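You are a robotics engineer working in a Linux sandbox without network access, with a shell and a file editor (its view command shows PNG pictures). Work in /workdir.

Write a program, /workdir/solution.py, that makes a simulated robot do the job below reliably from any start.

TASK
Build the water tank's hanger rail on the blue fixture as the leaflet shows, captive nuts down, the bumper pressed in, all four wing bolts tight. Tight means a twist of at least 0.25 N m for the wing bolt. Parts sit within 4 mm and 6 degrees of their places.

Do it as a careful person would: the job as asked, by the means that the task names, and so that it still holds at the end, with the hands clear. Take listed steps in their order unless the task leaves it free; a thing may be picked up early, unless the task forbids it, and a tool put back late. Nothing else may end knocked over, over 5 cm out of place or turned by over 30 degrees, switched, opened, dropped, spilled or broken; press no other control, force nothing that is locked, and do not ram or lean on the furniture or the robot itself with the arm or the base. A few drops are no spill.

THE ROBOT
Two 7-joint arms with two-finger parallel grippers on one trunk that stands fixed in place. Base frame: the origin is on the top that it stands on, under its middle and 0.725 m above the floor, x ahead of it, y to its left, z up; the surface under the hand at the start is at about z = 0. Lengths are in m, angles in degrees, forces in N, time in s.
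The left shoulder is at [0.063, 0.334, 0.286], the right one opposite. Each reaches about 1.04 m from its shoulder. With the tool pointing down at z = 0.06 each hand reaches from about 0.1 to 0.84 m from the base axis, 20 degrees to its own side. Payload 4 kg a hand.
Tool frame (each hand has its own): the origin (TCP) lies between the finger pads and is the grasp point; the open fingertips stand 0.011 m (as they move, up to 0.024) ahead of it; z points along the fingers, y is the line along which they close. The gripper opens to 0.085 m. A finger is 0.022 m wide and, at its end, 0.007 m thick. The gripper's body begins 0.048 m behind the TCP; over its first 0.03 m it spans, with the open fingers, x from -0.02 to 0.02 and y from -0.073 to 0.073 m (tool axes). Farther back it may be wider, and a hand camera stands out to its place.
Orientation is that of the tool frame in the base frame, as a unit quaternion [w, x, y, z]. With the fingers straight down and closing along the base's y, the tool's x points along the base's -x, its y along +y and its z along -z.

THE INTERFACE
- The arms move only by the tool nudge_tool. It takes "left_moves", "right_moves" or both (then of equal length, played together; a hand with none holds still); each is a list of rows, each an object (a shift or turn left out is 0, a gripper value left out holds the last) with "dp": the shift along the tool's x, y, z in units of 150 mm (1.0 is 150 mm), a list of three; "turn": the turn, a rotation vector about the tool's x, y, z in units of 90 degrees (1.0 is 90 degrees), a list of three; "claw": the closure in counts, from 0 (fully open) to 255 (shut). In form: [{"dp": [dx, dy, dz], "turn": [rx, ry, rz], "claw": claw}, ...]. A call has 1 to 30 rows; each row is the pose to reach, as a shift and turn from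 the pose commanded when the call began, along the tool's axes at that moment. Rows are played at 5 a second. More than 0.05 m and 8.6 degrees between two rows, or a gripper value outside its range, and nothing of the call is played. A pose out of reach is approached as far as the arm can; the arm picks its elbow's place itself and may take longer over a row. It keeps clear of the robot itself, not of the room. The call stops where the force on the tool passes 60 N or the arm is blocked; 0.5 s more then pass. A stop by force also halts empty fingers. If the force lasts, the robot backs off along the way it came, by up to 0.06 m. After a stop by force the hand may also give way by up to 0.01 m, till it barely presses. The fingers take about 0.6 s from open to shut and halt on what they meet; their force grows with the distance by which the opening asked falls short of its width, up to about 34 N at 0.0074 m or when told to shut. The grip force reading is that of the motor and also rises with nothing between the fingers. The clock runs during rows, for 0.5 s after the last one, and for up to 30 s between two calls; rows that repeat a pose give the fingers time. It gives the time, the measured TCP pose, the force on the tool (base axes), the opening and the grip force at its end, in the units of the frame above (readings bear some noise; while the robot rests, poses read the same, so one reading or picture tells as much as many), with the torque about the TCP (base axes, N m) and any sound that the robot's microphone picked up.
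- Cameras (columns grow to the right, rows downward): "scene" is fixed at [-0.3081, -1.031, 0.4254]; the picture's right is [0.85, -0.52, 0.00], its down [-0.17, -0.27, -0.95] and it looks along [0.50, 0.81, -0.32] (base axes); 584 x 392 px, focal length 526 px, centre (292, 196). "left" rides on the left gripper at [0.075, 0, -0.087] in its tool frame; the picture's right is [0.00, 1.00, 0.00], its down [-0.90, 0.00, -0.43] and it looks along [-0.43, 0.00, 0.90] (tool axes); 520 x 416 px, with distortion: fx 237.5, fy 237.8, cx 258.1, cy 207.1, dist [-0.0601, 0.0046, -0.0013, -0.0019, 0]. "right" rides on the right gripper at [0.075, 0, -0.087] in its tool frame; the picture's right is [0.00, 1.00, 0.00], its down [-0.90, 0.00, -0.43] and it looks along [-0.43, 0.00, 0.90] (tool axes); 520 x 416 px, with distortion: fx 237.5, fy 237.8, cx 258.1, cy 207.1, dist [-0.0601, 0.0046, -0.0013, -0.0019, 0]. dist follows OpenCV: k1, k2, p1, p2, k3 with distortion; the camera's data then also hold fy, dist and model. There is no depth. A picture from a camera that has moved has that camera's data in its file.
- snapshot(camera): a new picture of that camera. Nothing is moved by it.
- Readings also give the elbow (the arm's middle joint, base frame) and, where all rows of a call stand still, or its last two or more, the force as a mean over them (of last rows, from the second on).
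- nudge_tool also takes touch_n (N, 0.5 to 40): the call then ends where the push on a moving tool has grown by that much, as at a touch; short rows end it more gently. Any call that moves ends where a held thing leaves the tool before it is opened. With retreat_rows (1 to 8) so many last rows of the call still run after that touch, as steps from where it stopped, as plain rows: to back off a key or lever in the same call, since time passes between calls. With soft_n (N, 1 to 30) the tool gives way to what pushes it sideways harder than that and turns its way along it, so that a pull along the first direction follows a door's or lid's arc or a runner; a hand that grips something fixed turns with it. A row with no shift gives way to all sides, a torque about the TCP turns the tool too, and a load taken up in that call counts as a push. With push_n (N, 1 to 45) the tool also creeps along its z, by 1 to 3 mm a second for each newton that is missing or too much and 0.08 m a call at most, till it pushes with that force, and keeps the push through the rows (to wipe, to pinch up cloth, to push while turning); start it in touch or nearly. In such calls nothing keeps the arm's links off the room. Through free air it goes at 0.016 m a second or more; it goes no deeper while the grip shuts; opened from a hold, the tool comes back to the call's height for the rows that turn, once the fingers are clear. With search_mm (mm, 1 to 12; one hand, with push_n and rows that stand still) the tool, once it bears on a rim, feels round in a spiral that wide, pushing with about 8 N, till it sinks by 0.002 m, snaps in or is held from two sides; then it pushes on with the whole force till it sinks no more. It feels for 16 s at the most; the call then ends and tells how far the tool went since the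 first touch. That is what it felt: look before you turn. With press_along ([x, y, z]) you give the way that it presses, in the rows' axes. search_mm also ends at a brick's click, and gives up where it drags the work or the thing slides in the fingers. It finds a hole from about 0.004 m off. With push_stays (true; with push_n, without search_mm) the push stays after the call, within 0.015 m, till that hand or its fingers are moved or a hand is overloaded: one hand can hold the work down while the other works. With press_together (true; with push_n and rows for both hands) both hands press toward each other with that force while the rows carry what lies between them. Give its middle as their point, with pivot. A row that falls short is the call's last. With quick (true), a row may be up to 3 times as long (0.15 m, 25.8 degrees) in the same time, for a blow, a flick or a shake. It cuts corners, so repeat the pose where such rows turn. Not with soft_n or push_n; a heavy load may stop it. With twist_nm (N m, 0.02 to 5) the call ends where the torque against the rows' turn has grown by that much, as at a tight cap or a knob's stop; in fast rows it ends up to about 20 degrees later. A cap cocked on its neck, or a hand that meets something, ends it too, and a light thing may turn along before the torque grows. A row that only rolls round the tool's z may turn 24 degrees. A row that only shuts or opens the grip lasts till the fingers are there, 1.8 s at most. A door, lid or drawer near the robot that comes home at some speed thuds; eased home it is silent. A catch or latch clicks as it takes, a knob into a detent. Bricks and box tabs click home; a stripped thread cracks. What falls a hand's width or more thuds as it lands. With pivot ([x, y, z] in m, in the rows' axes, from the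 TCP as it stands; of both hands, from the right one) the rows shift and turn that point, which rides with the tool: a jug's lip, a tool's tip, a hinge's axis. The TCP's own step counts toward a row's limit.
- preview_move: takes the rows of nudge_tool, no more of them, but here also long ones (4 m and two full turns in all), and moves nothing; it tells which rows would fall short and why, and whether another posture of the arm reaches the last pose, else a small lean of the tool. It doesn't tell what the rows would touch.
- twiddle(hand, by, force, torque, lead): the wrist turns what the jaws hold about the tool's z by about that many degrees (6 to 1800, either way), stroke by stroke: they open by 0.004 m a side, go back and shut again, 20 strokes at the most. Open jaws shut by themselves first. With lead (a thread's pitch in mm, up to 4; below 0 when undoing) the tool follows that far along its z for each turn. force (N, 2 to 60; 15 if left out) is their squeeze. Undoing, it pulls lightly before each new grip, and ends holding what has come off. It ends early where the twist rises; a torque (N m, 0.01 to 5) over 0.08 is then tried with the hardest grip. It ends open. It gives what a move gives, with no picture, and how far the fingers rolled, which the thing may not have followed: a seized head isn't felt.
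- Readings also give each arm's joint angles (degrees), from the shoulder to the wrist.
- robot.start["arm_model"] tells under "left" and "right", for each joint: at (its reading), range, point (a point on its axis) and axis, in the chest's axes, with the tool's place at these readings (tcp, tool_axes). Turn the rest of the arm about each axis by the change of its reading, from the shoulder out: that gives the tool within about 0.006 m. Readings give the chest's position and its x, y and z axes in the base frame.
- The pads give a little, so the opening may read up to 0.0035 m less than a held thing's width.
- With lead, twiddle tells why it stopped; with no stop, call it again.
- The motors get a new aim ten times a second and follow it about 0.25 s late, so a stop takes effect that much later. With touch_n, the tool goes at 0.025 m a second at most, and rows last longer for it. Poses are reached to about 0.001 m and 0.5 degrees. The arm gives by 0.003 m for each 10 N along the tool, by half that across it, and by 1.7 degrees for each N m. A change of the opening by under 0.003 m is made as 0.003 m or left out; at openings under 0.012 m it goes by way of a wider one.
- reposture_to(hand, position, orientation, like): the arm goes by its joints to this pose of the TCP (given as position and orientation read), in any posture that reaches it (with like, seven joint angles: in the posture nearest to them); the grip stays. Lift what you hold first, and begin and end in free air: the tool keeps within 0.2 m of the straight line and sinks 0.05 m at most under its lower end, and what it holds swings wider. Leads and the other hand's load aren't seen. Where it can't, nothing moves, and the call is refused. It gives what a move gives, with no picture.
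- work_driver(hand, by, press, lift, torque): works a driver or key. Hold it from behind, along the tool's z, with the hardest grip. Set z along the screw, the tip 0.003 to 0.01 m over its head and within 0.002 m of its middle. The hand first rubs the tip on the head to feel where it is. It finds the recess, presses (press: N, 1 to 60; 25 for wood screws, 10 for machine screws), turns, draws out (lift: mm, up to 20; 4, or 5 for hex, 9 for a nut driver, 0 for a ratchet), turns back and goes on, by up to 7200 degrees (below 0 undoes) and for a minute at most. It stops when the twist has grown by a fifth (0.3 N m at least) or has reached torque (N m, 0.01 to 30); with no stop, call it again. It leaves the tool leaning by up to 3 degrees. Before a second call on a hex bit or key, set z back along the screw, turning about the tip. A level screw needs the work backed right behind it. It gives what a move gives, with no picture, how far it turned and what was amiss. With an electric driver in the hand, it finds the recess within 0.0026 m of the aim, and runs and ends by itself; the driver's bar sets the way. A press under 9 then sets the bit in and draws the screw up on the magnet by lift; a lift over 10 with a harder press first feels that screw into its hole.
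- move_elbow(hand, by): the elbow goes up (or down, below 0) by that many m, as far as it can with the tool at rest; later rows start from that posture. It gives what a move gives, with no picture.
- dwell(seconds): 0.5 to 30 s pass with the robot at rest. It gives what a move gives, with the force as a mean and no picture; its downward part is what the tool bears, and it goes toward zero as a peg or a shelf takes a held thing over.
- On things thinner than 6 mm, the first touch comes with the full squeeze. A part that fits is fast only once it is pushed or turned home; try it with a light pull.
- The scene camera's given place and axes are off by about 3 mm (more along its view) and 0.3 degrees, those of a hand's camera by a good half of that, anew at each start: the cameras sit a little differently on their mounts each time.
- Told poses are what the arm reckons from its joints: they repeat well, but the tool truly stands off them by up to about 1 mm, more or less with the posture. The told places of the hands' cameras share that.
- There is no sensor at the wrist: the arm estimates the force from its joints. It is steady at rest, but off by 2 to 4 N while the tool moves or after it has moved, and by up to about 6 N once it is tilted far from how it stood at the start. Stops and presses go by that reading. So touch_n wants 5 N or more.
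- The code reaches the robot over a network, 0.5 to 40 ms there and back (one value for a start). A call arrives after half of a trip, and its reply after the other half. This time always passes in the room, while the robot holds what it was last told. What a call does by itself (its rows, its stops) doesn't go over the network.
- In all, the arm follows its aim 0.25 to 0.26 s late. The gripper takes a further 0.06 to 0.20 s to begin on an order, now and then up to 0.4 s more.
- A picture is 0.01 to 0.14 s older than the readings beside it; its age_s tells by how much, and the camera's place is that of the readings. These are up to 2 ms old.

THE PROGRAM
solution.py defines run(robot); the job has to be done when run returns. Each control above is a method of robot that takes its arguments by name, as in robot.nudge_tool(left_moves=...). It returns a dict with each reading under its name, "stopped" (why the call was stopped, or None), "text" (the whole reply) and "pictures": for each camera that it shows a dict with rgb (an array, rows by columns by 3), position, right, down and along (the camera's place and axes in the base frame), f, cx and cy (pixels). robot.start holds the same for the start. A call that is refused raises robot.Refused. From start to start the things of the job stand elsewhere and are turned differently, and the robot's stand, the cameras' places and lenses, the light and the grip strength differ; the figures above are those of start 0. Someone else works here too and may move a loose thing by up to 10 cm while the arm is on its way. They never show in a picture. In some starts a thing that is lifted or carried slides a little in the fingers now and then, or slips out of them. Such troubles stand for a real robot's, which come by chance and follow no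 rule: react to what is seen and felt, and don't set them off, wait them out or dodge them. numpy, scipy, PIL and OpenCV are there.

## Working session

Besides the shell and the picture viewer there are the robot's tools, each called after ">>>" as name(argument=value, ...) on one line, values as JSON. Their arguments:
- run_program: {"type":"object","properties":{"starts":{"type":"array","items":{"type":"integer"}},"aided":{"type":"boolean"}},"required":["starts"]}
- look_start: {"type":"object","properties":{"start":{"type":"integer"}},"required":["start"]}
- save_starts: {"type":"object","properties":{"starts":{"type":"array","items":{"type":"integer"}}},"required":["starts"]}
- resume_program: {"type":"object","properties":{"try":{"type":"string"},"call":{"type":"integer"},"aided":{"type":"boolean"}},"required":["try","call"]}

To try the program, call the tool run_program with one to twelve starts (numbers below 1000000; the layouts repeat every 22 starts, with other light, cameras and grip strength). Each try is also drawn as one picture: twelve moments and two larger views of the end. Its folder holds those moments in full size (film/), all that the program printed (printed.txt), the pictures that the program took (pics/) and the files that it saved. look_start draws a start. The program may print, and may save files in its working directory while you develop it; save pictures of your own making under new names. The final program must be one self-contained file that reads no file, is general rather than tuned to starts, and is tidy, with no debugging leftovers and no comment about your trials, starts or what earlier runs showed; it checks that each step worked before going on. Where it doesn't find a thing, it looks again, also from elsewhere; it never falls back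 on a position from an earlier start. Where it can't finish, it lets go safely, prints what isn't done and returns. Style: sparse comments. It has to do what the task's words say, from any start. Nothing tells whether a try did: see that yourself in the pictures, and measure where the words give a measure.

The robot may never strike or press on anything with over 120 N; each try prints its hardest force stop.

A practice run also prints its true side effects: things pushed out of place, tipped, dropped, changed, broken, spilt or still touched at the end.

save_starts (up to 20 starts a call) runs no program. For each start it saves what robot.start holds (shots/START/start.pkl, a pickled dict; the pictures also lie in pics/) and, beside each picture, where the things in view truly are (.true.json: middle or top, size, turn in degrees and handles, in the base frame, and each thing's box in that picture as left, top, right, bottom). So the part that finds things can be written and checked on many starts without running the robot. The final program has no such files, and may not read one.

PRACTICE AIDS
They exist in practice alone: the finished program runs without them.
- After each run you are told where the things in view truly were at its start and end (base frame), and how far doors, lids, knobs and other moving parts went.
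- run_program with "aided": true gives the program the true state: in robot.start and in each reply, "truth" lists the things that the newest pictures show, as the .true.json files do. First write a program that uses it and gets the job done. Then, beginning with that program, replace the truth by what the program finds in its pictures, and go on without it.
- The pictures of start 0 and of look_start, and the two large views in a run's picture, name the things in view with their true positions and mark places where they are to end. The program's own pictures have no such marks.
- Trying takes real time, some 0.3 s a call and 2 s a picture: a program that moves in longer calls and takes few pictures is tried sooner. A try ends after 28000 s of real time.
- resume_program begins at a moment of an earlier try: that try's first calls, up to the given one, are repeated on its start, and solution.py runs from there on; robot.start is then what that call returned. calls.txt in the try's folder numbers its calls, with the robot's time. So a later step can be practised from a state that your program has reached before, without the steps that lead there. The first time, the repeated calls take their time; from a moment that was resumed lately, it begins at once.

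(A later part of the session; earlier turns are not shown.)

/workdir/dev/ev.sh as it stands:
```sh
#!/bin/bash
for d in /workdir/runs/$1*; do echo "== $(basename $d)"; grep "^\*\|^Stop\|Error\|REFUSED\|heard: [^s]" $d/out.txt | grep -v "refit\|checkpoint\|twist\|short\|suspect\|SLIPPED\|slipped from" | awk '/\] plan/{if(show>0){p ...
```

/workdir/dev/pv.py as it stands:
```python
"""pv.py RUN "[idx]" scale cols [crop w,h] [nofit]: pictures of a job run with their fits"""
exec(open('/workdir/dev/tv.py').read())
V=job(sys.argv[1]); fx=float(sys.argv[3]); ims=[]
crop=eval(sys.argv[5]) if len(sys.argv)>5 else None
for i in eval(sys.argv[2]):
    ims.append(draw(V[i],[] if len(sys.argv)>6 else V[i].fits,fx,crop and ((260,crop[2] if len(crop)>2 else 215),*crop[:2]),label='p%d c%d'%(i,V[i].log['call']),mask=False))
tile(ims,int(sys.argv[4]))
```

>>> run_program(starts=[7,9,10,12], aided=true)

```text
start 7: the program ran to its end; ended at 865 s after 345 calls; force stops 0; side effects: none; picture: runs/033_start7/film.png
truly, at the start (base frame, m): welded anchor plate middle [0.076, 0.577, 0.021], turned -90.0 degrees; welded anchor plate middle [0.076, 0.487, 0.021], turned -90.0 degrees; welded anchor plate middle [0.156, 0.577, 0.021], turned -90.0 degrees; welded anchor plate middle [0.156, 0.487, 0.021], turned -90.0 degrees; channel rail middle [0.359, 0.235, 0.009], turned -89.0 degrees; rubber pad middle [0.347, 0.557, 0.004], turned -92.0 degrees; strap bracket middle [0.307, -0.054, 0.017], turned -77.0 degrees; rubber pad middle [0.43, 0.454, 0.004], turned -92.0 degrees; strap bracket middle [0.403, -0.095, 0.017], turned -101.0 degrees; flanged bush middle [0.141, -0.041, 0.03], turned -101.0 degrees; flanged bush middle [0.13, -0.094, 0.03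], turned -101.0 degrees; flanged bush middle [0.119, -0.147, 0.03], turned -101.0 degrees; flanged bush middle [0.109, -0.2, 0.03], turned -101.0 degrees; wing bolt middle [0.201, -0.053, 0.036], turned -101.0 degrees; wing bolt middle [0.191, -0.106, 0.036], turned -101.0 degrees; wing bolt middle [0.18, -0.159, 0.036], turned -101.0 degrees
truly, at the end (base frame, m): 
Stopped: a anchor plate would not go into its place

start 9: the program ran to its end; ended at 880 s after 417 calls; force stops 0; side effects: none; picture: runs/033_start9/film.png
truly, at the start (base frame, m): welded anchor plate middle [0.074, 0.611, 0.021], turned -123.0 degrees; welded anchor plate middle [0.025, 0.536, 0.021], turned -123.0 degrees; welded anchor plate middle [0.141, 0.567, 0.021], turned -123.0 degrees; welded anchor plate middle [0.092, 0.492, 0.021], turned -123.0 degrees; channel rail middle [0.305, 0.191, 0.009], turned -88.0 degrees; rubber pad middle [0.295, 0.571, 0.004], turned -70.0 degrees; strap bracket middle [0.309, -0.099, 0.017], turned -70.0 degrees; rubber pad middle [0.416, 0.517, 0.004], turned -111.0 degrees; strap bracket middle [0.416, -0.109, 0.017], turned -79.0 degrees; flanged bush middle [0.121, -0.061, 0.03], turned -80.0 degrees; flanged bush middle [0.131, -0.114, 0.03], turned -80.0 degrees; flanged bush middle [0.141, -0.167, 0.03], turned -80.0 degrees; flanged bush middle [0.15, -0.22, 0.03], turned -80.0 degrees; wing bolt middle [0.182, -0.05, 0.036], turned -80.0 degrees; wing bolt middle [0.192, -0.103, 0.036], turned -80.0 degrees; wing bolt middle [0.202, -0.156, 0.036], turned -80.0 degrees
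truly, at the end (base frame, m): channel rail middle [0.21, 0.215, 0.04], turned -90.0 degrees; rubber pad middle [0.21, 0.304, 0.053], turned 90.0 degrees; strap bracket middle [0.209, 0.305, 0.074], turned -90.0 degrees; rubber pad middle [0.21, 0.124, 0.053], turned -90.0 degrees; strap bracket middle [0.21, 0.126, 0.074], turned -90.0 degrees; flanged bush middle [0.209, 0.259, 0.061], turned -112.0 degrees; flanged bush middle [0.21, 0.08, 0.061], turned -77.0 degrees; flanged bush middle [0.21, 0.17, 0.061], turned -105.0 degrees; flanged bush middle [0.173, -0.069, 0.04], turned -54.0 degrees; wing bolt middle [0.182, -0.049, 0.036], turned -79.0 degrees; wing bolt middle [0.192, -0.103, 0.036], turned -80.0 degrees; wing bolt middle [0.201, -0.156, 0.036], turned -80.0 degrees; wing bolt middle [0.211, -0.209, 0.036], turned -80.0 degrees; rubber bumper middle [0.21, 0.215, 0.054], turned -101.0 degrees; parts board middle [0.083, 0.551, 0.012], turned -123.0 degrees; parts board middle [0.341, -0.25, 0.008], turned -101.0 degrees
Stopped: there is no way to handle a bush

start 10: the program ran to its end; ended at 762 s after 335 calls; force stops 0; side effects: none; picture: runs/033_start10/film.png
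truly, at the start (base frame, m): welded anchor plate middle [0.172, 0.234, 0.021], turned -112.0 degrees; welded anchor plate middle [0.139, 0.15, 0.021], turned -112.0 degrees; welded anchor plate middle [0.247, 0.204, 0.021], turned -112.0 degrees; welded anchor plate middle [0.214, 0.12, 0.021], turned -112.0 degrees; channel rail middle [0.341, -0.182, 0.009], turned -82.0 degrees; rubber pad middle [0.331, 0.154, 0.004], turned -94.0 degrees; strap bracket middle [0.268, -0.543, 0.017], turned -91.0 degrees; rubber pad middle [0.413, 0.148, 0.004], turned -79.0 degrees; strap bracket middle [0.37, -0.442, 0.017], turned -71.0 degrees; flanged bush middle [0.083, -0.415, 0.03], turned -105.0 degrees; flanged bush middle [0.068, -0.467, 0.03], turned -105.0 degrees; flanged bush middle [0.054, -0.519, 0.03], turned -105.0 degrees; flanged bush middle [0.04, -0.571, 0.03], turned -105.0 degrees; wing bolt middle [0.142, -0.431, 0.036], turned -105.0 degrees; wing bolt middle [0.128, -0.483, 0.036], turned -105.0 degrees; wing bolt middle [0.114, -0.535, 0.036], turned -105.0 degrees
truly, at the end (base frame, m): welded anchor plate middle [0.21, -0.231, 0.037], turned 90.0 degrees; welded anchor plate middle [0.21, -0.14, 0.037], turned -91.0 degrees; welded anchor plate middle [0.211, -0.319, 0.037], turned 89.0 degrees; welded anchor plate middle [0.21, -0.049, 0.037], turned -90.0 degrees; channel rail middle [0.21, -0.186, 0.04], turned -90.0 degrees; strap bracket middle [0.268, -0.543, 0.017], turned -91.0 degrees; rubber pad middle [0.413, 0.148, 0.004], turned -79.0 degrees; strap bracket middle [0.37, -0.442, 0.017], turned -71.0 degrees; flanged bush middle [0.083, -0.415, 0.03], turned -105.0 degrees; flanged bush middle [0.068, -0.467, 0.03], turned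 -105.0 degrees; flanged bush middle [0.054, -0.519, 0.03], turned -105.0 degrees; flanged bush middle [0.04, -0.571, 0.03], turned -105.0 degrees; wing bolt middle [0.142, -0.431, 0.036], turned -105.0 degrees; wing bolt middle [0.128, -0.483, 0.036], turned -105.0 degrees; wing bolt middle [0.114, -0.535, 0.036], turned -105.0 degrees; wing bolt middle [0.1, -0.588, 0.036], turned -105.0 degrees
Stopped: the bumper does not snap in

start 12: the program ran to its end; ended at 1197 s after 564 calls; force stops 0; side effects: none; picture: runs/033_start12/film.png
truly, at the start (base frame, m): welded anchor plate middle [0.059, 0.57, 0.021], turned -57.0 degrees; welded anchor plate middle [0.108, 0.494, 0.021], turned -57.0 degrees; welded anchor plate middle [0.127, 0.613, 0.021], turned -57.0 degrees; welded anchor plate middle [0.175, 0.537, 0.021], turned -57.0 degrees; channel rail middle [0.345, 0.247, 0.009], turned -98.0 degrees; rubber pad middle [0.275, 0.579, 0.004], turned -107.0 degrees; strap bracket middle [0.342, -0.105, 0.017], turned -86.0 degrees; rubber pad middle [0.397, 0.568, 0.004], turned -110.0 degrees; strap bracket middle [0.407, -0.103, 0.017], turned -90.0 degrees; flanged bush middle [0.21, -0.061, 0.03], turned -101.0 degrees; flanged bush middle [0.201, -0.114, 0.03], turned -101.0 degrees; flanged bush middle [0.191, -0.167, 0.03], turned -101.0 degrees; flanged bush middle [0.181, -0.22, 0.03], turned -101.0 degrees; wing bolt middle [0.271, -0.072, 0.036], turned -101.0 degrees; wing bolt middle [0.261, -0.125, 0.036], turned -101.0 degrees; wing bolt middle [0.252, -0.178, 0.036], turned -101.0 degrees
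truly, at the end (base frame, m): channel rail middle [0.21, 0.216, 0.04], turned -90.0 degrees; rubber pad middle [0.21, 0.305, 0.053], turned 90.0 degrees; strap bracket middle [0.21, 0.305, 0.074], turned 90.0 degrees; rubber pad middle [0.21, 0.124, 0.053], turned 90.0 degrees; strap bracket middle [0.21, 0.125, 0.074], turned -90.0 degrees; flanged bush middle [0.209, 0.169, 0.061], turned -112.0 degrees; flanged bush middle [0.211, 0.08, 0.061], turned -98.0 degrees; flanged bush middle [0.209, 0.349, 0.061], turned 157.0 degrees; flanged bush middle [0.21, 0.26, 0.061], turned -51.0 degrees; wing bolt middle [0.21, 0.26, 0.073], turned -121.0 degrees; wing bolt middle [0.209, 0.169, 0.073], turned -105.0 degrees; wing bolt middle [0.209, 0.35, 0.073], turned 150.0 degrees; wing bolt middle [0.211, 0.08, 0.073], turned -30.0 degrees; rubber bumper middle [0.21, 0.216, 0.054], turned -76.0 degrees; parts board middle [0.117, 0.553, 0.012], turned -57.0 degrees; parts board middle [0.393, -0.237, 0.008], turned -90.0 degrees
The hanger rail is built and its bolts are tight.
```

```bash
cd /workdir; dev/ev.sh 033
```

```text
== 033_start10
FAKE anchor plate (212.2 24.7 131.4|68.6 t0.2)
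  c104 t265 nudge l  p[211.5, 21.9, 151.9] f[0.0, -0.0, -2.0] m[0.19, 0.03, 0.11] w52.6 g0  heard: thud
[c117 p23] found anchor plate (212.6 33.2 15.7|57.6 t47.4) met 0.82 views 0 [0.0 1.3 -0.2 y0 t48]
[c117 p23] plan anchor plate right lean 12 grip 58 from (212.6 33.2 15.7|57.6 t47.4) to (139.2 149.8 25.0|68.3 t0.0)
FAKE bumper (278.8 -604.1 124.5|0.2 t0.2)
  c216 t477 nudge r  p[282.9, -604.4, 152.6] f[1.0, 0.0, 1.0] m[-0.22, 0.26, -0.2] w34.6 g0  heard: thud
[c229 p41] found bumper (281.2 -637.1 5.3|0.9 t17.1) met 0.85 views 0 
[c229 p41] plan bumper right lean 12 grip 24 from (281.2 -637.1 5.3|0.9 t17.1) to (209.4 -185.7 49.0|-0.1 t0.0)
[c246 p43] searched 0.0046
[c254 p44] searched 0.0044
[c261 p45] searched 0.0039
[c269 p47] TROUBLE a bumper does not lie right
[c289 p53] found bumper (210.0 -195.1 52.8|-102.0 t0.0) met 1.00 views 3 
[c289 p53] plan bumper left lean 0 grip 24 from (210.0 -195.1 52.8|-102.0 t0.0) to (209.4 -185.7 49.0|-105.1 t0.0)
[c305 p55] searched 0.0038
Stopped: the bumper does not snap in
== 033_start12
FAKE anchor plate (185.4 469.8 132.7|122.3 t0.5)
  c76 t211 nudge l  p[181.9, 474.8, 153.1] f[-0.0, -1.0, 2.0] m[0.11, 0.3, -0.16] w52.5 g0  heard: thud
[c89 p20] found anchor plate (163.4 459.2 14.4|160.8 t18.8) met 0.90 views 0 [-0.1 0.6 0.1 y0 t19]
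[c89 p20] plan anchor plate right lean -12 grip 40 from (163.4 459.2 14.4|160.8 t18.8) to (209.3 79.2 41.0|89.9 t0.0)
[c128 p25] searched -0.0005
[c131 p26] plan anchor plate left lean -12 grip 40 from (59.7 568.5 25.0|122.5 t0.0) to (209.4 169.2 41.0|-90.1 t0.0)
[c149 p28] searched -0.0008
[c157 p30] TROUBLE a anchor plate does not lie right
[c179 p36] found anchor plate (211.1 171.5 43.2|89.9 t0.0) met 0.85 views 3 [-0.1 -0.5 -2.5 y0 t0]
[c179 p36] plan anchor plate right lean 0 grip 40 from (211.1 171.5 43.2|89.9 t0.0) to (209.4 169.2 41.0|89.9 t0.0)
[c267 p48] searched -0.0004
[c270 p49] plan pad left lean -12 grip 40 from (397.5 567.3 0.0|69.9 t0.0) to (209.3 124.2 49.0|-90.1 t0.0)
[c291 p51] searched -0.0015
[c298 p53] plan bracket right lean 0 grip 4 from (340.8 -105.3 0.0|93.5 t0.0) to (209.7 304.2 57.0|-90.1 t0.0)
FAKE bush (194.7 -43.6 129.8|79.3 t0.0)
[c366 p64] found bush (312.7 -45.7 10.9|15.2 t82.5) met 0.75 views 0 [-1.2 0.8 0.2 y82 t90]
[c366 p64] plan bush right lean 60 grip 24 from (312.7 -45.7 10.9|15.2 t82.5) to (209.6 259.2 61.0|59.9 t0.0)
FAKE bush (201.2 -113.6 86.3|78.9 t0.2)
[c435 p74] found bush (200.3 -115.3 29.4|-0.0 t0.0) met 0.92 views 0 [0.7 0.3 1.1 y80 t0]
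[c435 p74] plan bush right lean -12 grip 24 from (200.3 -115.3 29.4|-0.0 t0.0) to (209.3 79.2 61.0|-15.1 t0.0)
== 033_start7
FAKE anchor plate (180.2 371.0 133.2|90.3 t0.5)
  c122 reposture_to REFUSED it found no way there; nothing moved
  c122 reposture_to REFUSED it found no way there; nothing moved
[c132 p26] found anchor plate (135.8 376.4 4.8|86.4 t180.0) met 0.90 views 0 [74.2 -25.4 28.4 y4 t0]
[c132 p26] plan anchor plate left lean -37 grip 14 from (135.8 376.4 4.8|86.4 t180.0) to (370.0 -175.4 350.1|-0.0 t38.0)
[c132 p26] relay anchor plate right lean 0 grip 40 from (135.8 376.4 4.8|86.4 t180.0) to (210.5 80.0 41.0|89.9 t0.0)
[c141 p27] TROUBLE the fingers missed a anchor plate
[c153 p30] found anchor plate (135.5 375.7 4.3|86.3 t180.0) met 0.93 views 0 [0.5 0.3 0.9 y1 t180]
[c153 p30] plan anchor plate left lean -37 grip 14 from (135.5 375.7 4.3|86.3 t180.0) to (370.0 -175.4 350.1|-0.0 t38.0)
[c153 p30] relay anchor plate right lean 0 grip 40 from (135.5 375.7 4.3|86.3 t180.0) to (210.5 80.0 41.0|89.9 t0.0)
[c162 p31] TROUBLE the fingers missed a anchor plate
[c175 p34] found anchor plate (135.2 376.6 5.2|86.2 t180.0) met 0.92 views 0 [-0.2 -0.6 0.0 y1 t180]
[c175 p34] plan anchor plate left lean -37 grip 14 from (135.2 376.6 5.2|86.2 t180.0) to (370.0 -175.4 350.1|24.5 t38.0)
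[c175 p34] relay anchor plate right lean 0 grip 40 from (135.2 376.6 5.2|86.2 t180.0) to (210.5 80.0 41.0|89.9 t0.0)
[c184 p35] TROUBLE the fingers missed a anchor plate
[c197 p38] found anchor plate (135.4 376.1 4.8|86.3 t180.0) met 0.91 views 0 [-0.4 -0.1 0.4 y1 t180]
[c197 p38] plan anchor plate left lean -37 grip 14 from (135.4 376.1 4.8|86.3 t180.0) to (370.0 -175.4 350.1|-0.0 t38.0)
[c197 p38] relay anchor plate right lean 0 grip 40 from (135.4 376.1 4.8|86.3 t180.0) to (210.5 80.0 41.0|89.9 t0.0)
[c206 p39] TROUBLE the fingers missed a anchor plate
[c219 p42] found anchor plate (135.3 375.7 5.0|86.2 t180.0) met 0.91 views 0 [-0.3 -0.7 0.2 y1 t180]
[c219 p42] plan anchor plate left lean -37 grip 14 from (135.3 375.7 5.0|86.2 t180.0) to (370.0 -175.4 350.1|24.5 t38.0)
[c219 p42] relay anchor plate right lean 0 grip 40 from (135.3 375.7 5.0|86.2 t180.0) to (210.5 80.0 41.0|89.9 t0.0)
[c228 p43] TROUBLE the fingers missed a anchor plate
[c241 p46] found anchor plate (135.5 375.7 5.0|86.2 t180.0) met 0.93 views 0 [-0.5 -0.7 0.3 y1 t180]
[c241 p46] plan anchor plate left lean -37 grip 14 from (135.5 375.7 5.0|86.2 t180.0) to (370.0 -175.4 350.1|-0.0 t38.0)
[c241 p46] relay anchor plate right lean 0 grip 40 from (135.5 375.7 5.0|86.2 t180.0) to (210.5 80.0 41.0|89.9 t0.0)
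[c250 p47] TROUBLE the fingers missed a anchor plate
[c263 p50] found anchor plate (135.4 376.4 4.8|86.1 t180.0) met 0.90 views 0 [-0.4 -0.4 0.4 y1 t180]
[c263 p50] plan anchor plate left lean -37 grip 14 from (135.4 376.4 4.8|86.1 t180.0) to (370.0 -175.4 350.1|-0.0 t38.0)
[c263 p50] relay anchor plate right lean 0 grip 40 from (135.4 376.4 4.8|86.1 t180.0) to (210.5 80.0 41.0|89.9 t0.0)
[c272 p51] TROUBLE the fingers missed a anchor plate
[c285 p54] found anchor plate (135.7 376.2 5.3|86.1 t180.0) met 0.92 views 0 [-0.7 -0.2 -0.0 y1 t180]
[c285 p54] plan anchor plate left lean -37 grip 14 from (135.7 376.2 5.3|86.1 t180.0) to (370.0 -175.4 350.1|-0.0 t38.0)
[c285 p54] relay anchor plate right lean 0 grip 40 from (135.7 376.2 5.3|86.1 t180.0) to (210.5 80.0 41.0|89.9 t0.0)
[c294 p55] TROUBLE the fingers missed a anchor plate
[c307 p58] found anchor plate (135.0 376.3 4.6|86.2 t180.0) met 0.92 views 0 [0.0 -0.3 0.6 y1 t180]
[c307 p58] plan anchor plate left lean -37 grip 14 from (135.0 376.3 4.6|86.2 t180.0) to (370.0 -175.4 350.1|24.5 t38.0)
[c307 p58] relay anchor plate right lean 0 grip 40 from (135.0 376.3 4.6|86.2 t180.0) to (210.5 80.0 41.0|89.9 t0.0)
[c316 p59] TROUBLE the fingers missed a anchor plate
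[c329 p62] found anchor plate (135.2 376.4 5.0|86.1 t180.0) met 0.91 views 0 [-0.2 -0.4 0.3 y1 t180]
[c329 p62] plan anchor plate left lean -37 grip 14 from (135.2 376.4 5.0|86.1 t180.0) to (370.0 -175.4 350.1|24.5 t38.0)
[c329 p62] relay anchor plate right lean 0 grip 40 from (135.2 376.4 5.0|86.1 t180.0) to (210.5 80.0 41.0|89.9 t0.0)
[c338 p63] TROUBLE the fingers missed a anchor plate
Stopped: a anchor plate would not go into its place
== 033_start9
FAKE bracket (416.7 -109.6 78.3|100.6 t0.2)
  c228 t475 nudge r  p[416.6, -109.5, 117.9] f[1.0, -2.0, 2.0] m[0.37, 0.22, -0.05] w16.1 g0  heard: thud
[c256 p47] found bracket (417.3 -109.5 -0.3|100.5 t0.0) met 0.95 views 3 [-0.3 0.5 0.3 y0 t0]
[c256 p47] plan bracket right lean 12 grip 4 from (417.3 -109.5 -0.3|100.5 t0.0) to (210.2 125.1 57.0|90.2 t0.0)
FAKE bush (174.6 -73.2 129.4|100.4 t0.3)
[c325 p58] found bush (172.9 -68.9 39.3|103.2 t0.0) met 0.96 views 0 [0.1 -0.1 1.2 y24 t0]
[c325 p58] plan bush right lean -12 grip 24 from (130.5 -114.3 30.0|100.3 t0.0) to (209.8 260.1 61.0|30.2 t0.0)
FAKE bush (131.4 -113.5 76.8|100.3 t0.1)
[c353 p62] found bush (131.4 -113.6 29.1|102.9 t0.0) met 0.99 views 0 [-0.4 -0.4 1.4 y-3 t0]
[c353 p62] plan bush left lean 0 grip 24 from (131.4 -113.6 29.1|102.9 t0.0) to (210.4 80.1 61.0|105.2 t0.0)
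Stopped: there is no way to handle a bush
```

```bash
cd /workdir; grep "c13[7-9] \|c14[01] " runs/033_start7/out.txt | cut -c1-170; echo; grep "c23[4-9] \|c24[0-7] \|c26[0-9] \|c29[4-9] \|c30[0-9] \|c31[5-9] " runs/033_start10/out.txt | cut -c1-165;  python3 dev/pv.py 033_start10 "[39,40,41,42,43,46,47,51,54,55]" 2 5 "(150,150,200)" nofit
```

```text
  c137 t350 nudge l  p[142.6, 375.2, 58.5] f[-0.0, -1.0, 2.0] m[0.1, -0.25, 0.11] w30.0 g0  
  c138 t352 nudge l {'touch_n': 10} p[142.4, 375.5, 36.9] f[1.0, -2.0, 2.0] m[0.18, -0.17, -0.16] w30.0 g0  
  c139 t353 nudge l  p[142.4, 375.5, 37.0] f[1.0, -2.0, 3.0] m[0.25, -0.2, -0.19] w16.5 g33  
  c140 t354 nudge l  p[142.5, 375.5, 36.9] f[1.0, -2.0, 2.0] m[0.19, -0.15, -0.16] w30.0 g0  
  c141 t356 nudge l  p[142.4, 375.2, 81.4] f[0.0, -0.0, 1.0] m[0.0, -0.02, -0.19] w30.0 g0  
* [c141 p27] TROUBLE the fingers missed a anchor plate

  c234 t531 nudge r  p[293.6, -636.9, 53.6] f[0.0, 2.0, 0.0] m[-0.36, -0.14, -0.17] w39.6 g0  
  c235 t533 nudge r {'touch_n': 10} p[289.4, -636.3, 32.5] f[0.0, 0.0, 0.0] m[-0.14, -0.1, -0.18] w39.6 g0  
  c236 t534 nudge r  p[289.5, -636.2, 32.7] f[-0.0, 2.0, 1.0] m[-0.21, -0.21, -0.13] w23.8 g39  
  c237 t535 nudge r  p[289.3, -636.1, 77.4] f[-0.0, 1.0, 2.0] m[-0.37, -0.05, -0.2] w23.8 g38  
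  c238 t536 nudge r  p[289.9, -636.4, 155.0] f[1.0, 1.0, 1.0] m[-0.14, 0.01, -0.31] w23.8 g39  
  c239 t542 repos r  p[209.0, -182.1, 166.8] f[0.0, 1.0, -0.0] m[0.03, 0.1, -0.19] w23.8 g38  
  c240 t543 nudge r  p[209.7, -182.8, 122.3] f[-1.0, 2.0, 0.0] m[-0.28, -0.06, -0.03] w23.8 g39  
* [c241 p43] refit bumper (208.9 -186.1 94.5|-0.1 t0.1) d(-0.8 0.2 0.8|0.0 -0.0 0.0) met 0.43 n13 
* [c241 p43] refit bumper (209.6 -186.3 92.9|-0.1 t0.1) d(-0.1 -0.0 -0.9|0.0 -0.0 0.0) met 0.37 n14 
* [c241 p43] refit rail (209.0 -186.1 46.0|90.0 t0.0) d(-0.4 -0.4 0.0|0.0 0.0 0.1) met 0.91 n168 truth-est[-0.0 1.1 0.0 y-0 t0]
  c242 t545 nudge r {'touch_n': 10} p[209.0, -181.9, 87.5] f[1.0, 0.0, 0.0] m[-0.03, 0.07, -0.08] w24.5 g39  
  c243 t546 nudge r {'touch_n': 10} p[209.0, -181.9, 87.6] f[1.0, 0.0, 0.0] m[-0.04, 0.07, -0.08] w24.5 g38  
  c244 t547 nudge r {'touch_n': 10} p[209.2, -183.7, 87.3] f[-1.0, -0.0, 1.0] m[0.08, -0.04, -0.13] w24.5 g39  
  c245 t549 nudge r {'touch_n': 8} p[209.0, -182.5, 82.1] f[0.0, -1.0, 0.0] m[0.1, -0.07, -0.15] w24.5 g39 STOP stopped in row 6 (right hand): the force on the tool 
* [c245 p43] short 0.0046
  c246 t566 nudge r {'push_n': 10, 'search_mm': 4} p[206.7, -186.9, 82.1] f[8.0, 2.0, 9.0] m[0.33, 0.06, -0.3] w24.1 g38  the right tool went since the first touch: 
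* [c246 p43] searched 0.0046
  c247 t567 nudge r  p[205.7, -185.0, 119.1] f[0.0, -1.0, 1.0] m[0.06, 0.04, -0.07] w24.1 g39  
  c260 t589 nudge r {'touch_n': 8} p[210.0, -181.2, 81.8] f[-0.0, -0.0, 1.0] m[0.15, 0.05, -0.16] w24.1 g38 STOP stopped in row 6 (right hand): the force on the tool
* [c260 p45] short 0.0043
  c261 t598 nudge r {'push_n': 10, 'search_mm': 4} p[211.5, -181.8, 81.4] f[-0.0, 2.0, 2.0] m[-0.25, 0.16, -0.1] w24.1 g39 STOP stopped in row 3 (right hand): it san
* [c261 p45] searched 0.0039
  c262 t600 nudge r {'push_n': 45} p[210.9, -182.0, 74.7] f[-2.0, -4.0, 46.0] m[0.07, 0.06, -0.11] w23.8 g39  
  c263 t602 nudge r  p[210.8, -181.8, 74.9] f[-0.0, 0.0, 0.0] m[0.14, -0.01, -0.13] w33.1 g0  
  c264 t604 nudge r  p[211.8, -181.9, 105.0] f[1.0, -2.0, -0.0] m[0.12, 0.11, -0.24] w33.1 g0  
* [c265 p46] refit bumper (211.1 -191.0 48.2|-0.3 t7.3) d(1.6 -5.3 -0.8|3.3 -6.5 0.0) met 0.45 n33 
  c266 t605 nudge r  p[211.1, -181.7, 143.9] f[0.0, -0.0, 1.0] m[0.03, 0.14, -0.25] w33.1 g0  
  c267 t606 repos r  p[209.1, -156.3, 138.2] f[-0.0, -2.0, -1.0] m[0.31, -0.09, -0.24] w33.1 g0  
* [c269 p47] refit bumper (209.6 -187.6 48.9|-0.1 t2.4) d(0.1 -1.9 -0.1|0.2 -2.4 0.0) met 0.22 n44 
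* [c269 p47] TROUBLE a bumper does not lie right
* [c294 p54] refit bumper (209.7 -194.6 52.8|-102.0 t0.0) d(-0.3 0.5 0.0|0.0 0.0 0.0) met 1.00 n35 
  c295 t692 nudge l  p[210.1, -195.2, 100.7] f[1.0, 1.0, 1.0] m[0.0, 0.38, 0.19] w40.7 g0  
  c296 t694 nudge l {'touch_n': 10} p[210.1, -194.4, 79.0] f[2.0, 0.0, 1.0] m[0.04, 0.3, 0.07] w40.7 g0  
  c297 t695 nudge l  p[210.2, -194.5, 79.2] f[2.0, 1.0, 1.0] m[-0.08, 0.35, 0.11] w23.8 g39  
  c298 t697 nudge l  p[209.8, -194.1, 124.1] f[1.0, -0.0, -2.0] m[0.12, 0.25, 0.16] w23.8 g39  
  c299 t697 nudge l  p[209.6, -194.1, 150.9] f[2.0, -0.0, -0.0] m[0.1, 0.5, 0.1] w23.8 g38  
  c300 t698 repos l  p[209.8, -185.7, 164.6] f[1.0, -2.0, -2.0] m[0.41, 0.1, 0.2] w23.8 g39  
  c301 t699 nudge l  p[209.3, -185.5, 120.6] f[2.0, 0.0, 0.0] m[0.11, 0.51, 0.15] w23.8 g39  
* [c302 p55] refit bumper (209.1 -185.5 93.9|-105.4 t0.1) d(0.2 -0.2 -0.3|-0.0 -0.0 -0.0) met 0.53 n15 
* [c302 p55] refit bumper (208.8 -185.4 93.3|-105.4 t0.2) d(-0.1 -0.0 -0.9|0.0 0.0 0.0) met 0.53 n17 
* [c302 p55] refit rail (209.7 -184.7 46.0|89.7 t0.0) d(0.2 0.9 0.0|0.0 0.0 -0.2) met 0.84 n262 truth-est[1.3 0.7 0.0 y0 t0]
  c303 t702 nudge l {'touch_n': 10} p[210.0, -184.9, 85.5] f[2.0, -0.0, -0.0] m[0.15, 0.35, 0.16] w23.8 g39  
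  c304 t704 nudge l {'touch_n': 8} p[210.0, -185.8, 79.3] f[1.0, 1.0, 0.0] m[0.01, 0.2, 0.17] w23.8 g38 STOP stopped in row 7 (left hand): the force on the tool chan
* [c304 p55] short 0.0039
  c305 t721 nudge l {'push_n': 10, 'search_mm': 4} p[210.1, -186.2, 79.2] f[3.0, 1.0, 7.0] m[0.21, 0.23, 0.15] w23.8 g39  the left tool went since the first touch: [
* [c305 p55] searched 0.0038
  c306 t723 nudge l {'push_n': 45} p[210.5, -187.1, 73.3] f[0.0, 14.0, 46.0] m[0.53, 0.48, 0.18] w23.8 g39  
  c307 t724 nudge l  p[210.4, -187.1, 73.1] f[1.0, 0.0, -2.0] m[-0.01, 0.23, 0.19] w33.1 g0  
  c308 t726 nudge l  p[207.6, -185.4, 91.7] f[1.0, -0.0, -3.0] m[0.17, 0.27, 0.18] w33.1 g0  
* [c309 p56] refit bumper (207.8 -185.8 49.7|-105.1 t1.4) d(-1.6 -0.1 0.7|0.1 -1.4 -0.0) met 0.97 n35 
  c315 t734 nudge l {'push_n': 45} p[209.5, -187.9, 93.6] f[-4.0, 15.0, 45.0] m[0.28, 0.23, 0.2] w0.0 g28  
  c316 t736 nudge l  p[209.5, -186.5, 112.3] f[1.0, -1.0, -2.0] m[0.12, 0.25, 0.08] w0.0 g29  
  c317 t736 nudge l  p[209.5, -186.4, 111.9] f[1.0, -0.0, -2.0] m[0.1, 0.26, 0.08] w0.0 g29  
  c318 t737 nudge l  p[209.5, -186.4, 142.4] f[1.0, -0.0, -2.0] m[0.26, 0.22, 0.12] w0.0 g29  
  c319 t738 repos l  p[209.1, -185.3, 180.5] f[2.0, -1.0, -2.0] m[0.17, 0.32, 0.17] w0.0 g29  
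```

View /tmp/a.png

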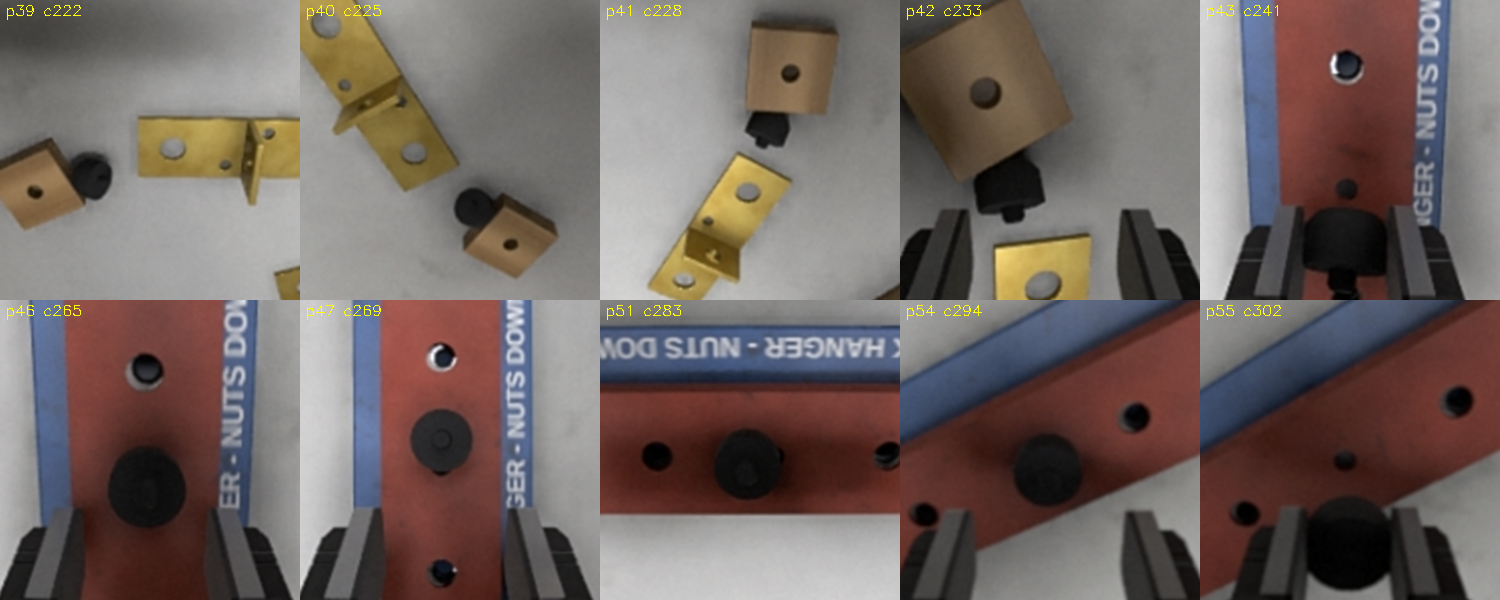

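```bash
cd /workdir/dev; wc -l *.py; cat shapes.py solids.py
```

```text
    56 base.py
   196 cell.py
    96 debug.py
    14 dr.py
    38 drop.py
    15 fake.py
    37 geo.py
   454 job.py
    23 jolt.py
   158 kin.py
    12 mont.py
   276 motion.py
   219 plan.py
    14 pops.py
     7 pv.py
   140 search.py
   156 shapes.py
    90 solids.py
    10 sub.py
    46 te.py
    20 th.py
     4 th2.py
     6 tl.py
    59 tp.py
    21 ts.py
    24 ts2.py
    14 ts3.py
    65 tv.py
   250 vision.py
     1 x1.py
    44 xbase.py
  2565 total


# ---------------------------------------------------------------- shapes
# An edge sample is four rows: its place, the normals of the two faces that meet
# there, and a flag for rims, which count also where they are no outline.

def samples(places, first, second, rim=False):
    places = np.array(places, float) / 1000
    return np.stack(np.broadcast_arrays(places, first, second, np.full(3, float(rim))), 1)


def prism(outline, z0, z1, step=3.0, rim=False):
    """Edges of an upright prism whose outline (mm) runs counter-clockwise."""
    points = np.array(outline, float)
    sides = np.roll(points, -1, 0) - points
    lengths = np.linalg.norm(sides, axis=1)
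    normals = np.c_[sides[:, 1], -sides[:, 0], 0 * lengths] / lengths[:, None]
    heights = np.arange(z0 + step / 2, z1, step)
    out = []
    for k, (p, side, length) in enumerate(zip(points, sides, lengths)):
        n = max(1, round(length / step))
        xy = p + (np.arange(n)[:, None] + 0.5) / n * side
        out += [samples(np.c_[xy, np.full(n, z1)], UP, normals[k], rim),
                samples(np.c_[xy, np.full(n, z0)], -UP, normals[k]),
                samples(np.c_[np.tile(p, (len(heights), 1)), heights], normals[k - 1], normals[k])]
    return np.concatenate(out)


def slab(x, y, z0, z1, step=3.0, rim=False):
    return prism([(x, y), (-x, y), (-x, -y), (x, -y)], z0, z1, step, rim)


def circle(r, n, x=0.0, y=0.0):
    a = np.arange(n) * 2 * np.pi / n
    return np.c_[x + r * np.cos(a), y + r * np.sin(a)]


def hole(x, y, r, z0, z1):
    """A hole that is seen through; one with no depth stands for a dark hole's rim."""
    edges = prism(circle(r, int(8 + 2 * r), x, y)[::-1], z0, z1, 100, z0 == z1)
    return edges[edges[:, 1, 2] > 0] if z0 == z1 else edges


def lathe(profile, n=32, rim=False):
    """Edges of a turned solid; its profile (r, z in mm) runs from the bottom to the top."""
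    profile = np.array(profile, float)
    along = np.diff(profile, axis=0)
    faces = np.vstack([(0, -1), along[:, ::-1] * (1, -1) / np.linalg.norm(along, axis=1)[:, None], (0, 1)])

    def spun(rz, shift=0.0):
        a = (np.arange(n) + shift) * 2 * np.pi / n
        return np.c_[rz[0] * np.cos(a), rz[0] * np.sin(a), np.full(n, rz[1])]

    out = []
    for k, point in enumerate(profile):
        cap, side = sorted(faces[k:k + 2], key=lambda f: -abs(f[1]))
        out.append(samples(spun(point), spun(cap), spun(side), rim and k == len(profile) - 1))
    for point, side, face in zip(profile, along, faces[1:]):
        count = round(np.linalg.norm(side) / 2)
        out += [samples(spun(point + (k + 0.5) / count * side), spun(face, -0.5), spun(face, 0.5))
                for k in range(count)]
    return np.concatenate(out)


def placed(T, edges):
    out = edges.copy()
    out[:, :3] = edges[:, :3] @ T[:3, :3].T
    out[:, 0] += T[:3, 3]
    return out


def ramp(value, low, high):
    return np.clip((value - low) / (high - low), 0, 1)


def tint(rgb, hue, spread, least):
    """How well colours agree with a hue (degrees) of at least some strength."""
    u, v = rgb[..., 0] - rgb[..., 1], rgb[..., 1] - rgb[..., 2]
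    off = np.abs(wrap(np.degrees(np.arctan2(v, u)) - hue))
    return ramp(off, 1.4 * spread, 0.7 * spread) * ramp(chroma(rgb), 0.6 * least, 1.2 * least)


def chroma(rgb):
    return (rgb.max(-1) - rgb.min(-1)) / (rgb.mean(-1) + 0.08)


COLOURS = {
    'blue': lambda rgb: tint(rgb, -117, 30, 0.25),
    'red': lambda rgb: tint(rgb, 6, 16, 0.3),
    'brass': lambda rgb: tint(rgb, 85, 22, 0.25),
    'wood': lambda rgb: tint(rgb, 50, 14, 0.25),
    'black': lambda rgb: ramp(rgb.max(-1), 0.52, 0.36) * ramp(chroma(rgb), 0.45, 0.3),
    'grey': lambda rgb: ramp(chroma(rgb), 0.36, 0.2),
    'ivory': lambda rgb: ramp(chroma(rgb), 0.36, 0.2) * ramp(rgb.mean(-1), 0.35, 0.55),
}


class Kind:
    """A kind of thing. Its frame lies in the face that it is seated on, x along its length."""

    def __init__(self, name, colour, edges, boxes, face, holes=(), rest=0.0, period=180, least=0.75):
        self.name, self.colour, self.edges, self.boxes = name, COLOURS[colour], np.concatenate(edges), boxes
        self.face, self.holes, self.rest, self.period, self.least = face, holes, rest / 1000, period, least
        points = np.concatenate([corners(B, half) for B, half in boxes])
        self.middle, self.half = (points.max(0) + points.min(0)) / 2, np.ptp(points, axis=0) / 2


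FLIP = pose(R=turn('x', 180))
NESTS = (-135, -45, 45, 135)
SLOTS = (-81, -27, 27, 81)
PINS = ((-102, -11), (-78, 11), (78, -11), (102, 11))
STRIP_HOLES = ((-45, 0, 7.7), (45, 0, 7.7), (-12, -11, 3.7), (12, 11, 3.7))
RAIL_HOLES = [(x, 0, 6) for x in NESTS] + [(x, y, 3.25) for x, y in PINS] + [(0, 0, 4.2)]
WING = [(6, 4), (12, 7), (17, 12), (19.5, 18), (18.5, 23), (14.5, 25), (10.5, 23.5), (7, 18.5), (4.5, 14)]
WING_EDGES = placed(pose(R=turn('x', 90)), prism(WING, -2.2, 2.2, 2))

FIXTURE = Kind('fixture', 'blue',
               [slab(190, 45, 0, 6, 5)] + [hole(x, 0, 10.25, 38, 38) for x in NESTS],
               [box((-190, 190), (-45, 45), (0, 6)), box((-172, 172), (-17, 17), (0, 41))]
               + [box((x - 3, x + 3), (y - 3, y + 3), (0, 68)) for x, y in PINS], (190, 45, 6))
RACK = Kind('rack', 'wood', [slab(85, 70, 0, 5)],
            [box((-85, 85), (-70, 70), (0, 6))]
            + [box((x - 3.5, x + 3.5), (-66, 66), (0, 25)) for x in (-65, -25, 25, 65)], (85, 70, 10), least=0.5)
BOARD = Kind('board', 'wood', [slab(99, 54, 0, 30)], [box((-99, 99), (-54, 54), (0, 30))], (99, 54, 30))
BLOCK = Kind('block', 'wood', [slab(22.5, 22.5, 0, 16)], [box((-23, 23), (-23, 23), (0, 16))],
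             (22.5, 22.5, 16), [(0, 0, 13)], period=90)
CARTONS = [Kind('carton', 'wood', [slab(x, 75, 0, 100, 6)], [box((-x, x), (-75, 75), (0, 100))], (x, 75, 100))
           for x in (110, 130)]
EASEL = pose((0, 0, 0.003), turn('x', 60))
LEAFLET = Kind('leaflet', 'ivory', [placed(EASEL @ pose((0, 0.149, 0)), slab(210, 149, -3, 0, 6))],
               moved(EASEL, [box((-216, 216), (0, 305), (-60, 5))]), None)
PLATE = Kind('anchor plate', 'grey',
             [slab(29, 20, 0, 5, 2, True), hole(0, 0, 5, 5, 5), placed(FLIP, hole(0, 0, 4.6, 12.5, 12.5)),
              placed(FLIP, lathe([(8.3, 5), (8.3, 12.5)], 20))],
             [box((-29, 29), (-20, 20), (0, 5)), box((-9, 9), (-9, 9), (-12.5, 0))], (29, 20, 5), rest=25, least=0.55)
RAIL = Kind('rail', 'red', [slab(170, 25, -15, 1.5, 4)] + [hole(*h, 3, 3) for h in RAIL_HOLES],
            [box((-170, 170), (-25, 25), (-15, 3))], (170, 25, 3), rest=15)
BUMPER = Kind('bumper', 'black',
              [lathe([(12, 0), (12, 11), (11, 13.8), (8.5, 15)]), placed(FLIP, lathe([(4, 1), (4, 5)], 16))],
              [box((-12, 12), (-12, 12), (0, 15)), box((-4, 4), (-4, 4), (-5, 0))], (12, None, 10),
              rest=16, period=0)
PAD, SQUEEZED_PAD = (Kind('pad', 'black', [slab(66, y, 0, 8)] + [hole(*h, 0, 8) for h in STRIP_HOLES[:2]],
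                          [box((-66, 66), (-20, 20), (0, 8))], (66, 20, 8), STRIP_HOLES[:2]) for y in (20, 19.3))
BRACKET = Kind('bracket', 'brass',
               [slab(66, 20, 0, 4), slab(2, 20, 5, 34)] + [hole(*h, 0, 4) for h in STRIP_HOLES],
               [box((-66, 66), (-20, 20), (0, 4)), box((-2, 2), (-20, 20), (4, 34))], (66, 20, 4), STRIP_HOLES[:2])
BUSH = Kind('bush', 'ivory',
            [prism(circle(12, 32), 0, 9, 2, True), hole(0, 0, 5.5, 9, 9), placed(FLIP, hole(0, 0, 5.5, 10, 10)),
             placed(FLIP, lathe([(7.5, 1), (7.5, 10)], 24))],
            [box((-12, 12), (-12, 12), (0, 9)), box((-7.5, 7.5), (-7.5, 7.5), (-10, 0))], (12, None, 9),
            [(0, 0, 5.5)], rest=30, period=0)
BOLT = Kind('wing bolt', 'grey',
            [lathe([(4, -35), (4, -1)]), lathe([(8.8, 0), (7, 14.5)], rim=True), WING_EDGES,
             placed(flat(0, 0, 0, 180), WING_EDGES)],
            [box((-19.5, 19.5), (-2.5, 2.5), (4, 25)), box((-9.5, 9.5), (-9.5, 9.5), (0, 13)),
             box((-4, 4), (-4, 4), (-35, 0))], (19.5, 3, 20), rest=41)


# ---------------------------------------------------------------- solids

def box(x, y, z):
    """A box as (pose, half sizes), from its spans in millimetres."""
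    span = np.array([x, y, z], float) / 1000
    return pose(span.mean(1)), np.abs(span[:, 1] - span[:, 0]) / 2


def moved(T, boxes, grow=0.0):
    return [(T @ B, half + grow) for B, half in boxes]


def stack(boxes):
    return np.array([B for B, _ in boxes]), np.array([half for _, half in boxes])


def corners(B, half):
    return apply(B, np.array(list(itertools.product((-1, 1), repeat=3))) * half)


def ball_gaps(centres, radii, B, half):
    """Distances between balls (..., n) and boxes (..., m), as (..., n, m)."""
    d = centres[..., :, None, :] - B[..., None, :, :3, 3]
    local = np.abs(np.einsum('...nma,...mab->...nmb', d, B[..., :3, :3])) - half
    return np.linalg.norm(np.maximum(local, 0), axis=-1) + np.minimum(local.max(-1), 0) - radii[:, None]


def box_gaps(A, a, B, b):
    """Separation of pairs of boxes, by the widest gap along a separating axis."""
    R = A[:, :3, :3].transpose(0, 2, 1) @ B[:, :3, :3]
    t = np.einsum('na,nab->nb', B[:, :3, 3] - A[:, :3, 3], A[:, :3, :3])
    cols = R.transpose(0, 2, 1)
    crossed = np.cross(np.eye(3)[None, :, None], cols[:, None]).reshape(len(A), 9, 3)
    axes = np.concatenate([np.broadcast_to(np.eye(3), R.shape), cols, crossed], 1)
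    size = np.linalg.norm(axes, axis=2)
    reach = (np.abs(axes) * a[:, None]).sum(2) + (np.abs(axes @ R) * b[:, None]).sum(2)
    wide = (np.abs((axes * t[:, None]).sum(2)) - reach) / np.maximum(size, 1e-3)
    return np.where(size > 1e-3, wide, -1).max(1)


def crossings(eye, points, B, half):
    """Where the rays from the eye to points (at 1) enter and leave each box; they miss it where enter > leave."""
    start = np.einsum('ma,mab->mb', eye - B[:, :3, 3], B[:, :3, :3])
    ray = np.einsum('na,mab->nmb', points - eye, B[:, :3, :3]) + 1e-9
    near, far = (-half - start) / ray, (half - start) / ray
    return np.minimum(near, far).max(2), np.maximum(near, far).min(2)


def tip_ahead(width):
    """How far the fingertips stand ahead of the TCP at this opening."""
    return math.sqrt(0.05715 ** 2 - (width / 2 - 0.0052) ** 2) - 0.0323


def finger_boxes(width):
    """Pad ends, pads, knuckles, links and palm in the tool frame."""
    w, t = 500 * width, 1000 * tip_ahead(width)
    spans = [(11, w, w + 7.5, t - 7, t), (11, w, w + 13.5, t - 38, t - 6),
             (15, w + 1, w + 32, -50, t - 37), (19.5, min(w, 8), w + 14, -60, t - 39)]
    out = [box((-x, x), (s * y0, s * y1), (z0, z1)) for x, y0, y1, z0, z1 in spans for s in (1, -1)]
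    return out + [box((-20, 20), (-max(68, w + 32), max(68, w + 32)), (-100, -48))]


CAMERA = pose((0.075, 0, -0.087), turn('y', -25.5) @ turn('z', 90))
HAND_BODY = [(CAMERA @ pose((0, 0, -0.013)), np.array([0.016, 0.016, 0.012])),
             box((36, 68), (-6, 6), (-128, -104)), box((30, 83), (-47, 47), (-166, -142)),
             box((-56, -28), (-16, 16), (-123, -82)), box((-32, 32), (-32, 32), (-150, -100))]
POLE = [box((-95, 78), (-28, 28), (70, 118)), box((-50, 50), (-50, 50), (0, 75)),
        (pose((-0.085, 0, 0.46), turn('y', -13.5)), np.array([0.022, 0.022, 0.37])),
        box((-230, -70), (-100, 100), (720, 980))]


def hand_boxes(width):
    """The hand with the room that each piece of it should be left."""
    fingers = finger_boxes(width)
    same = np.eye(4)
    return (moved(same, fingers[:2], 0.0004) + moved(same, fingers[2:4], 0.001)
            + moved(same, fingers[4:], 0.003) + moved(same, HAND_BODY, 0.006))


def link_balls(points, tool):
    """Balls along an arm: four for its column and shoulder, then the moving links."""
    foot, shoulder = points[:, 0] * [1, 1, 0], points[:, 0] * [1, 1, 0] + points[:, 1] * UP
    spec = [(foot, shoulder, (0.1, 0.32, 0.54, 0.76), 0.052), (shoulder, shoulder, (0,), 0.068),
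            (points[:, 1], points[:, 3], (0.2, 0.35, 0.5, 0.65, 0.8), 0.054), (points[:, 3], points[:, 3], (0,), 0.068),
            (points[:, 3], points[:, 5], (0.2, 0.4, 0.6, 0.8), 0.048), (points[:, 5], points[:, 5], (0,), 0.056),
            (points[:, 5], tool[:, :3, 3], (0.15, 0.3, 0.45, 0.57), 0.043)]
    centres = np.stack([a + t * (b - a) for a, b, ts, _ in spec for t in ts], 1)
    return centres, np.array([r for _, _, ts, r in spec for _ in ts])
```

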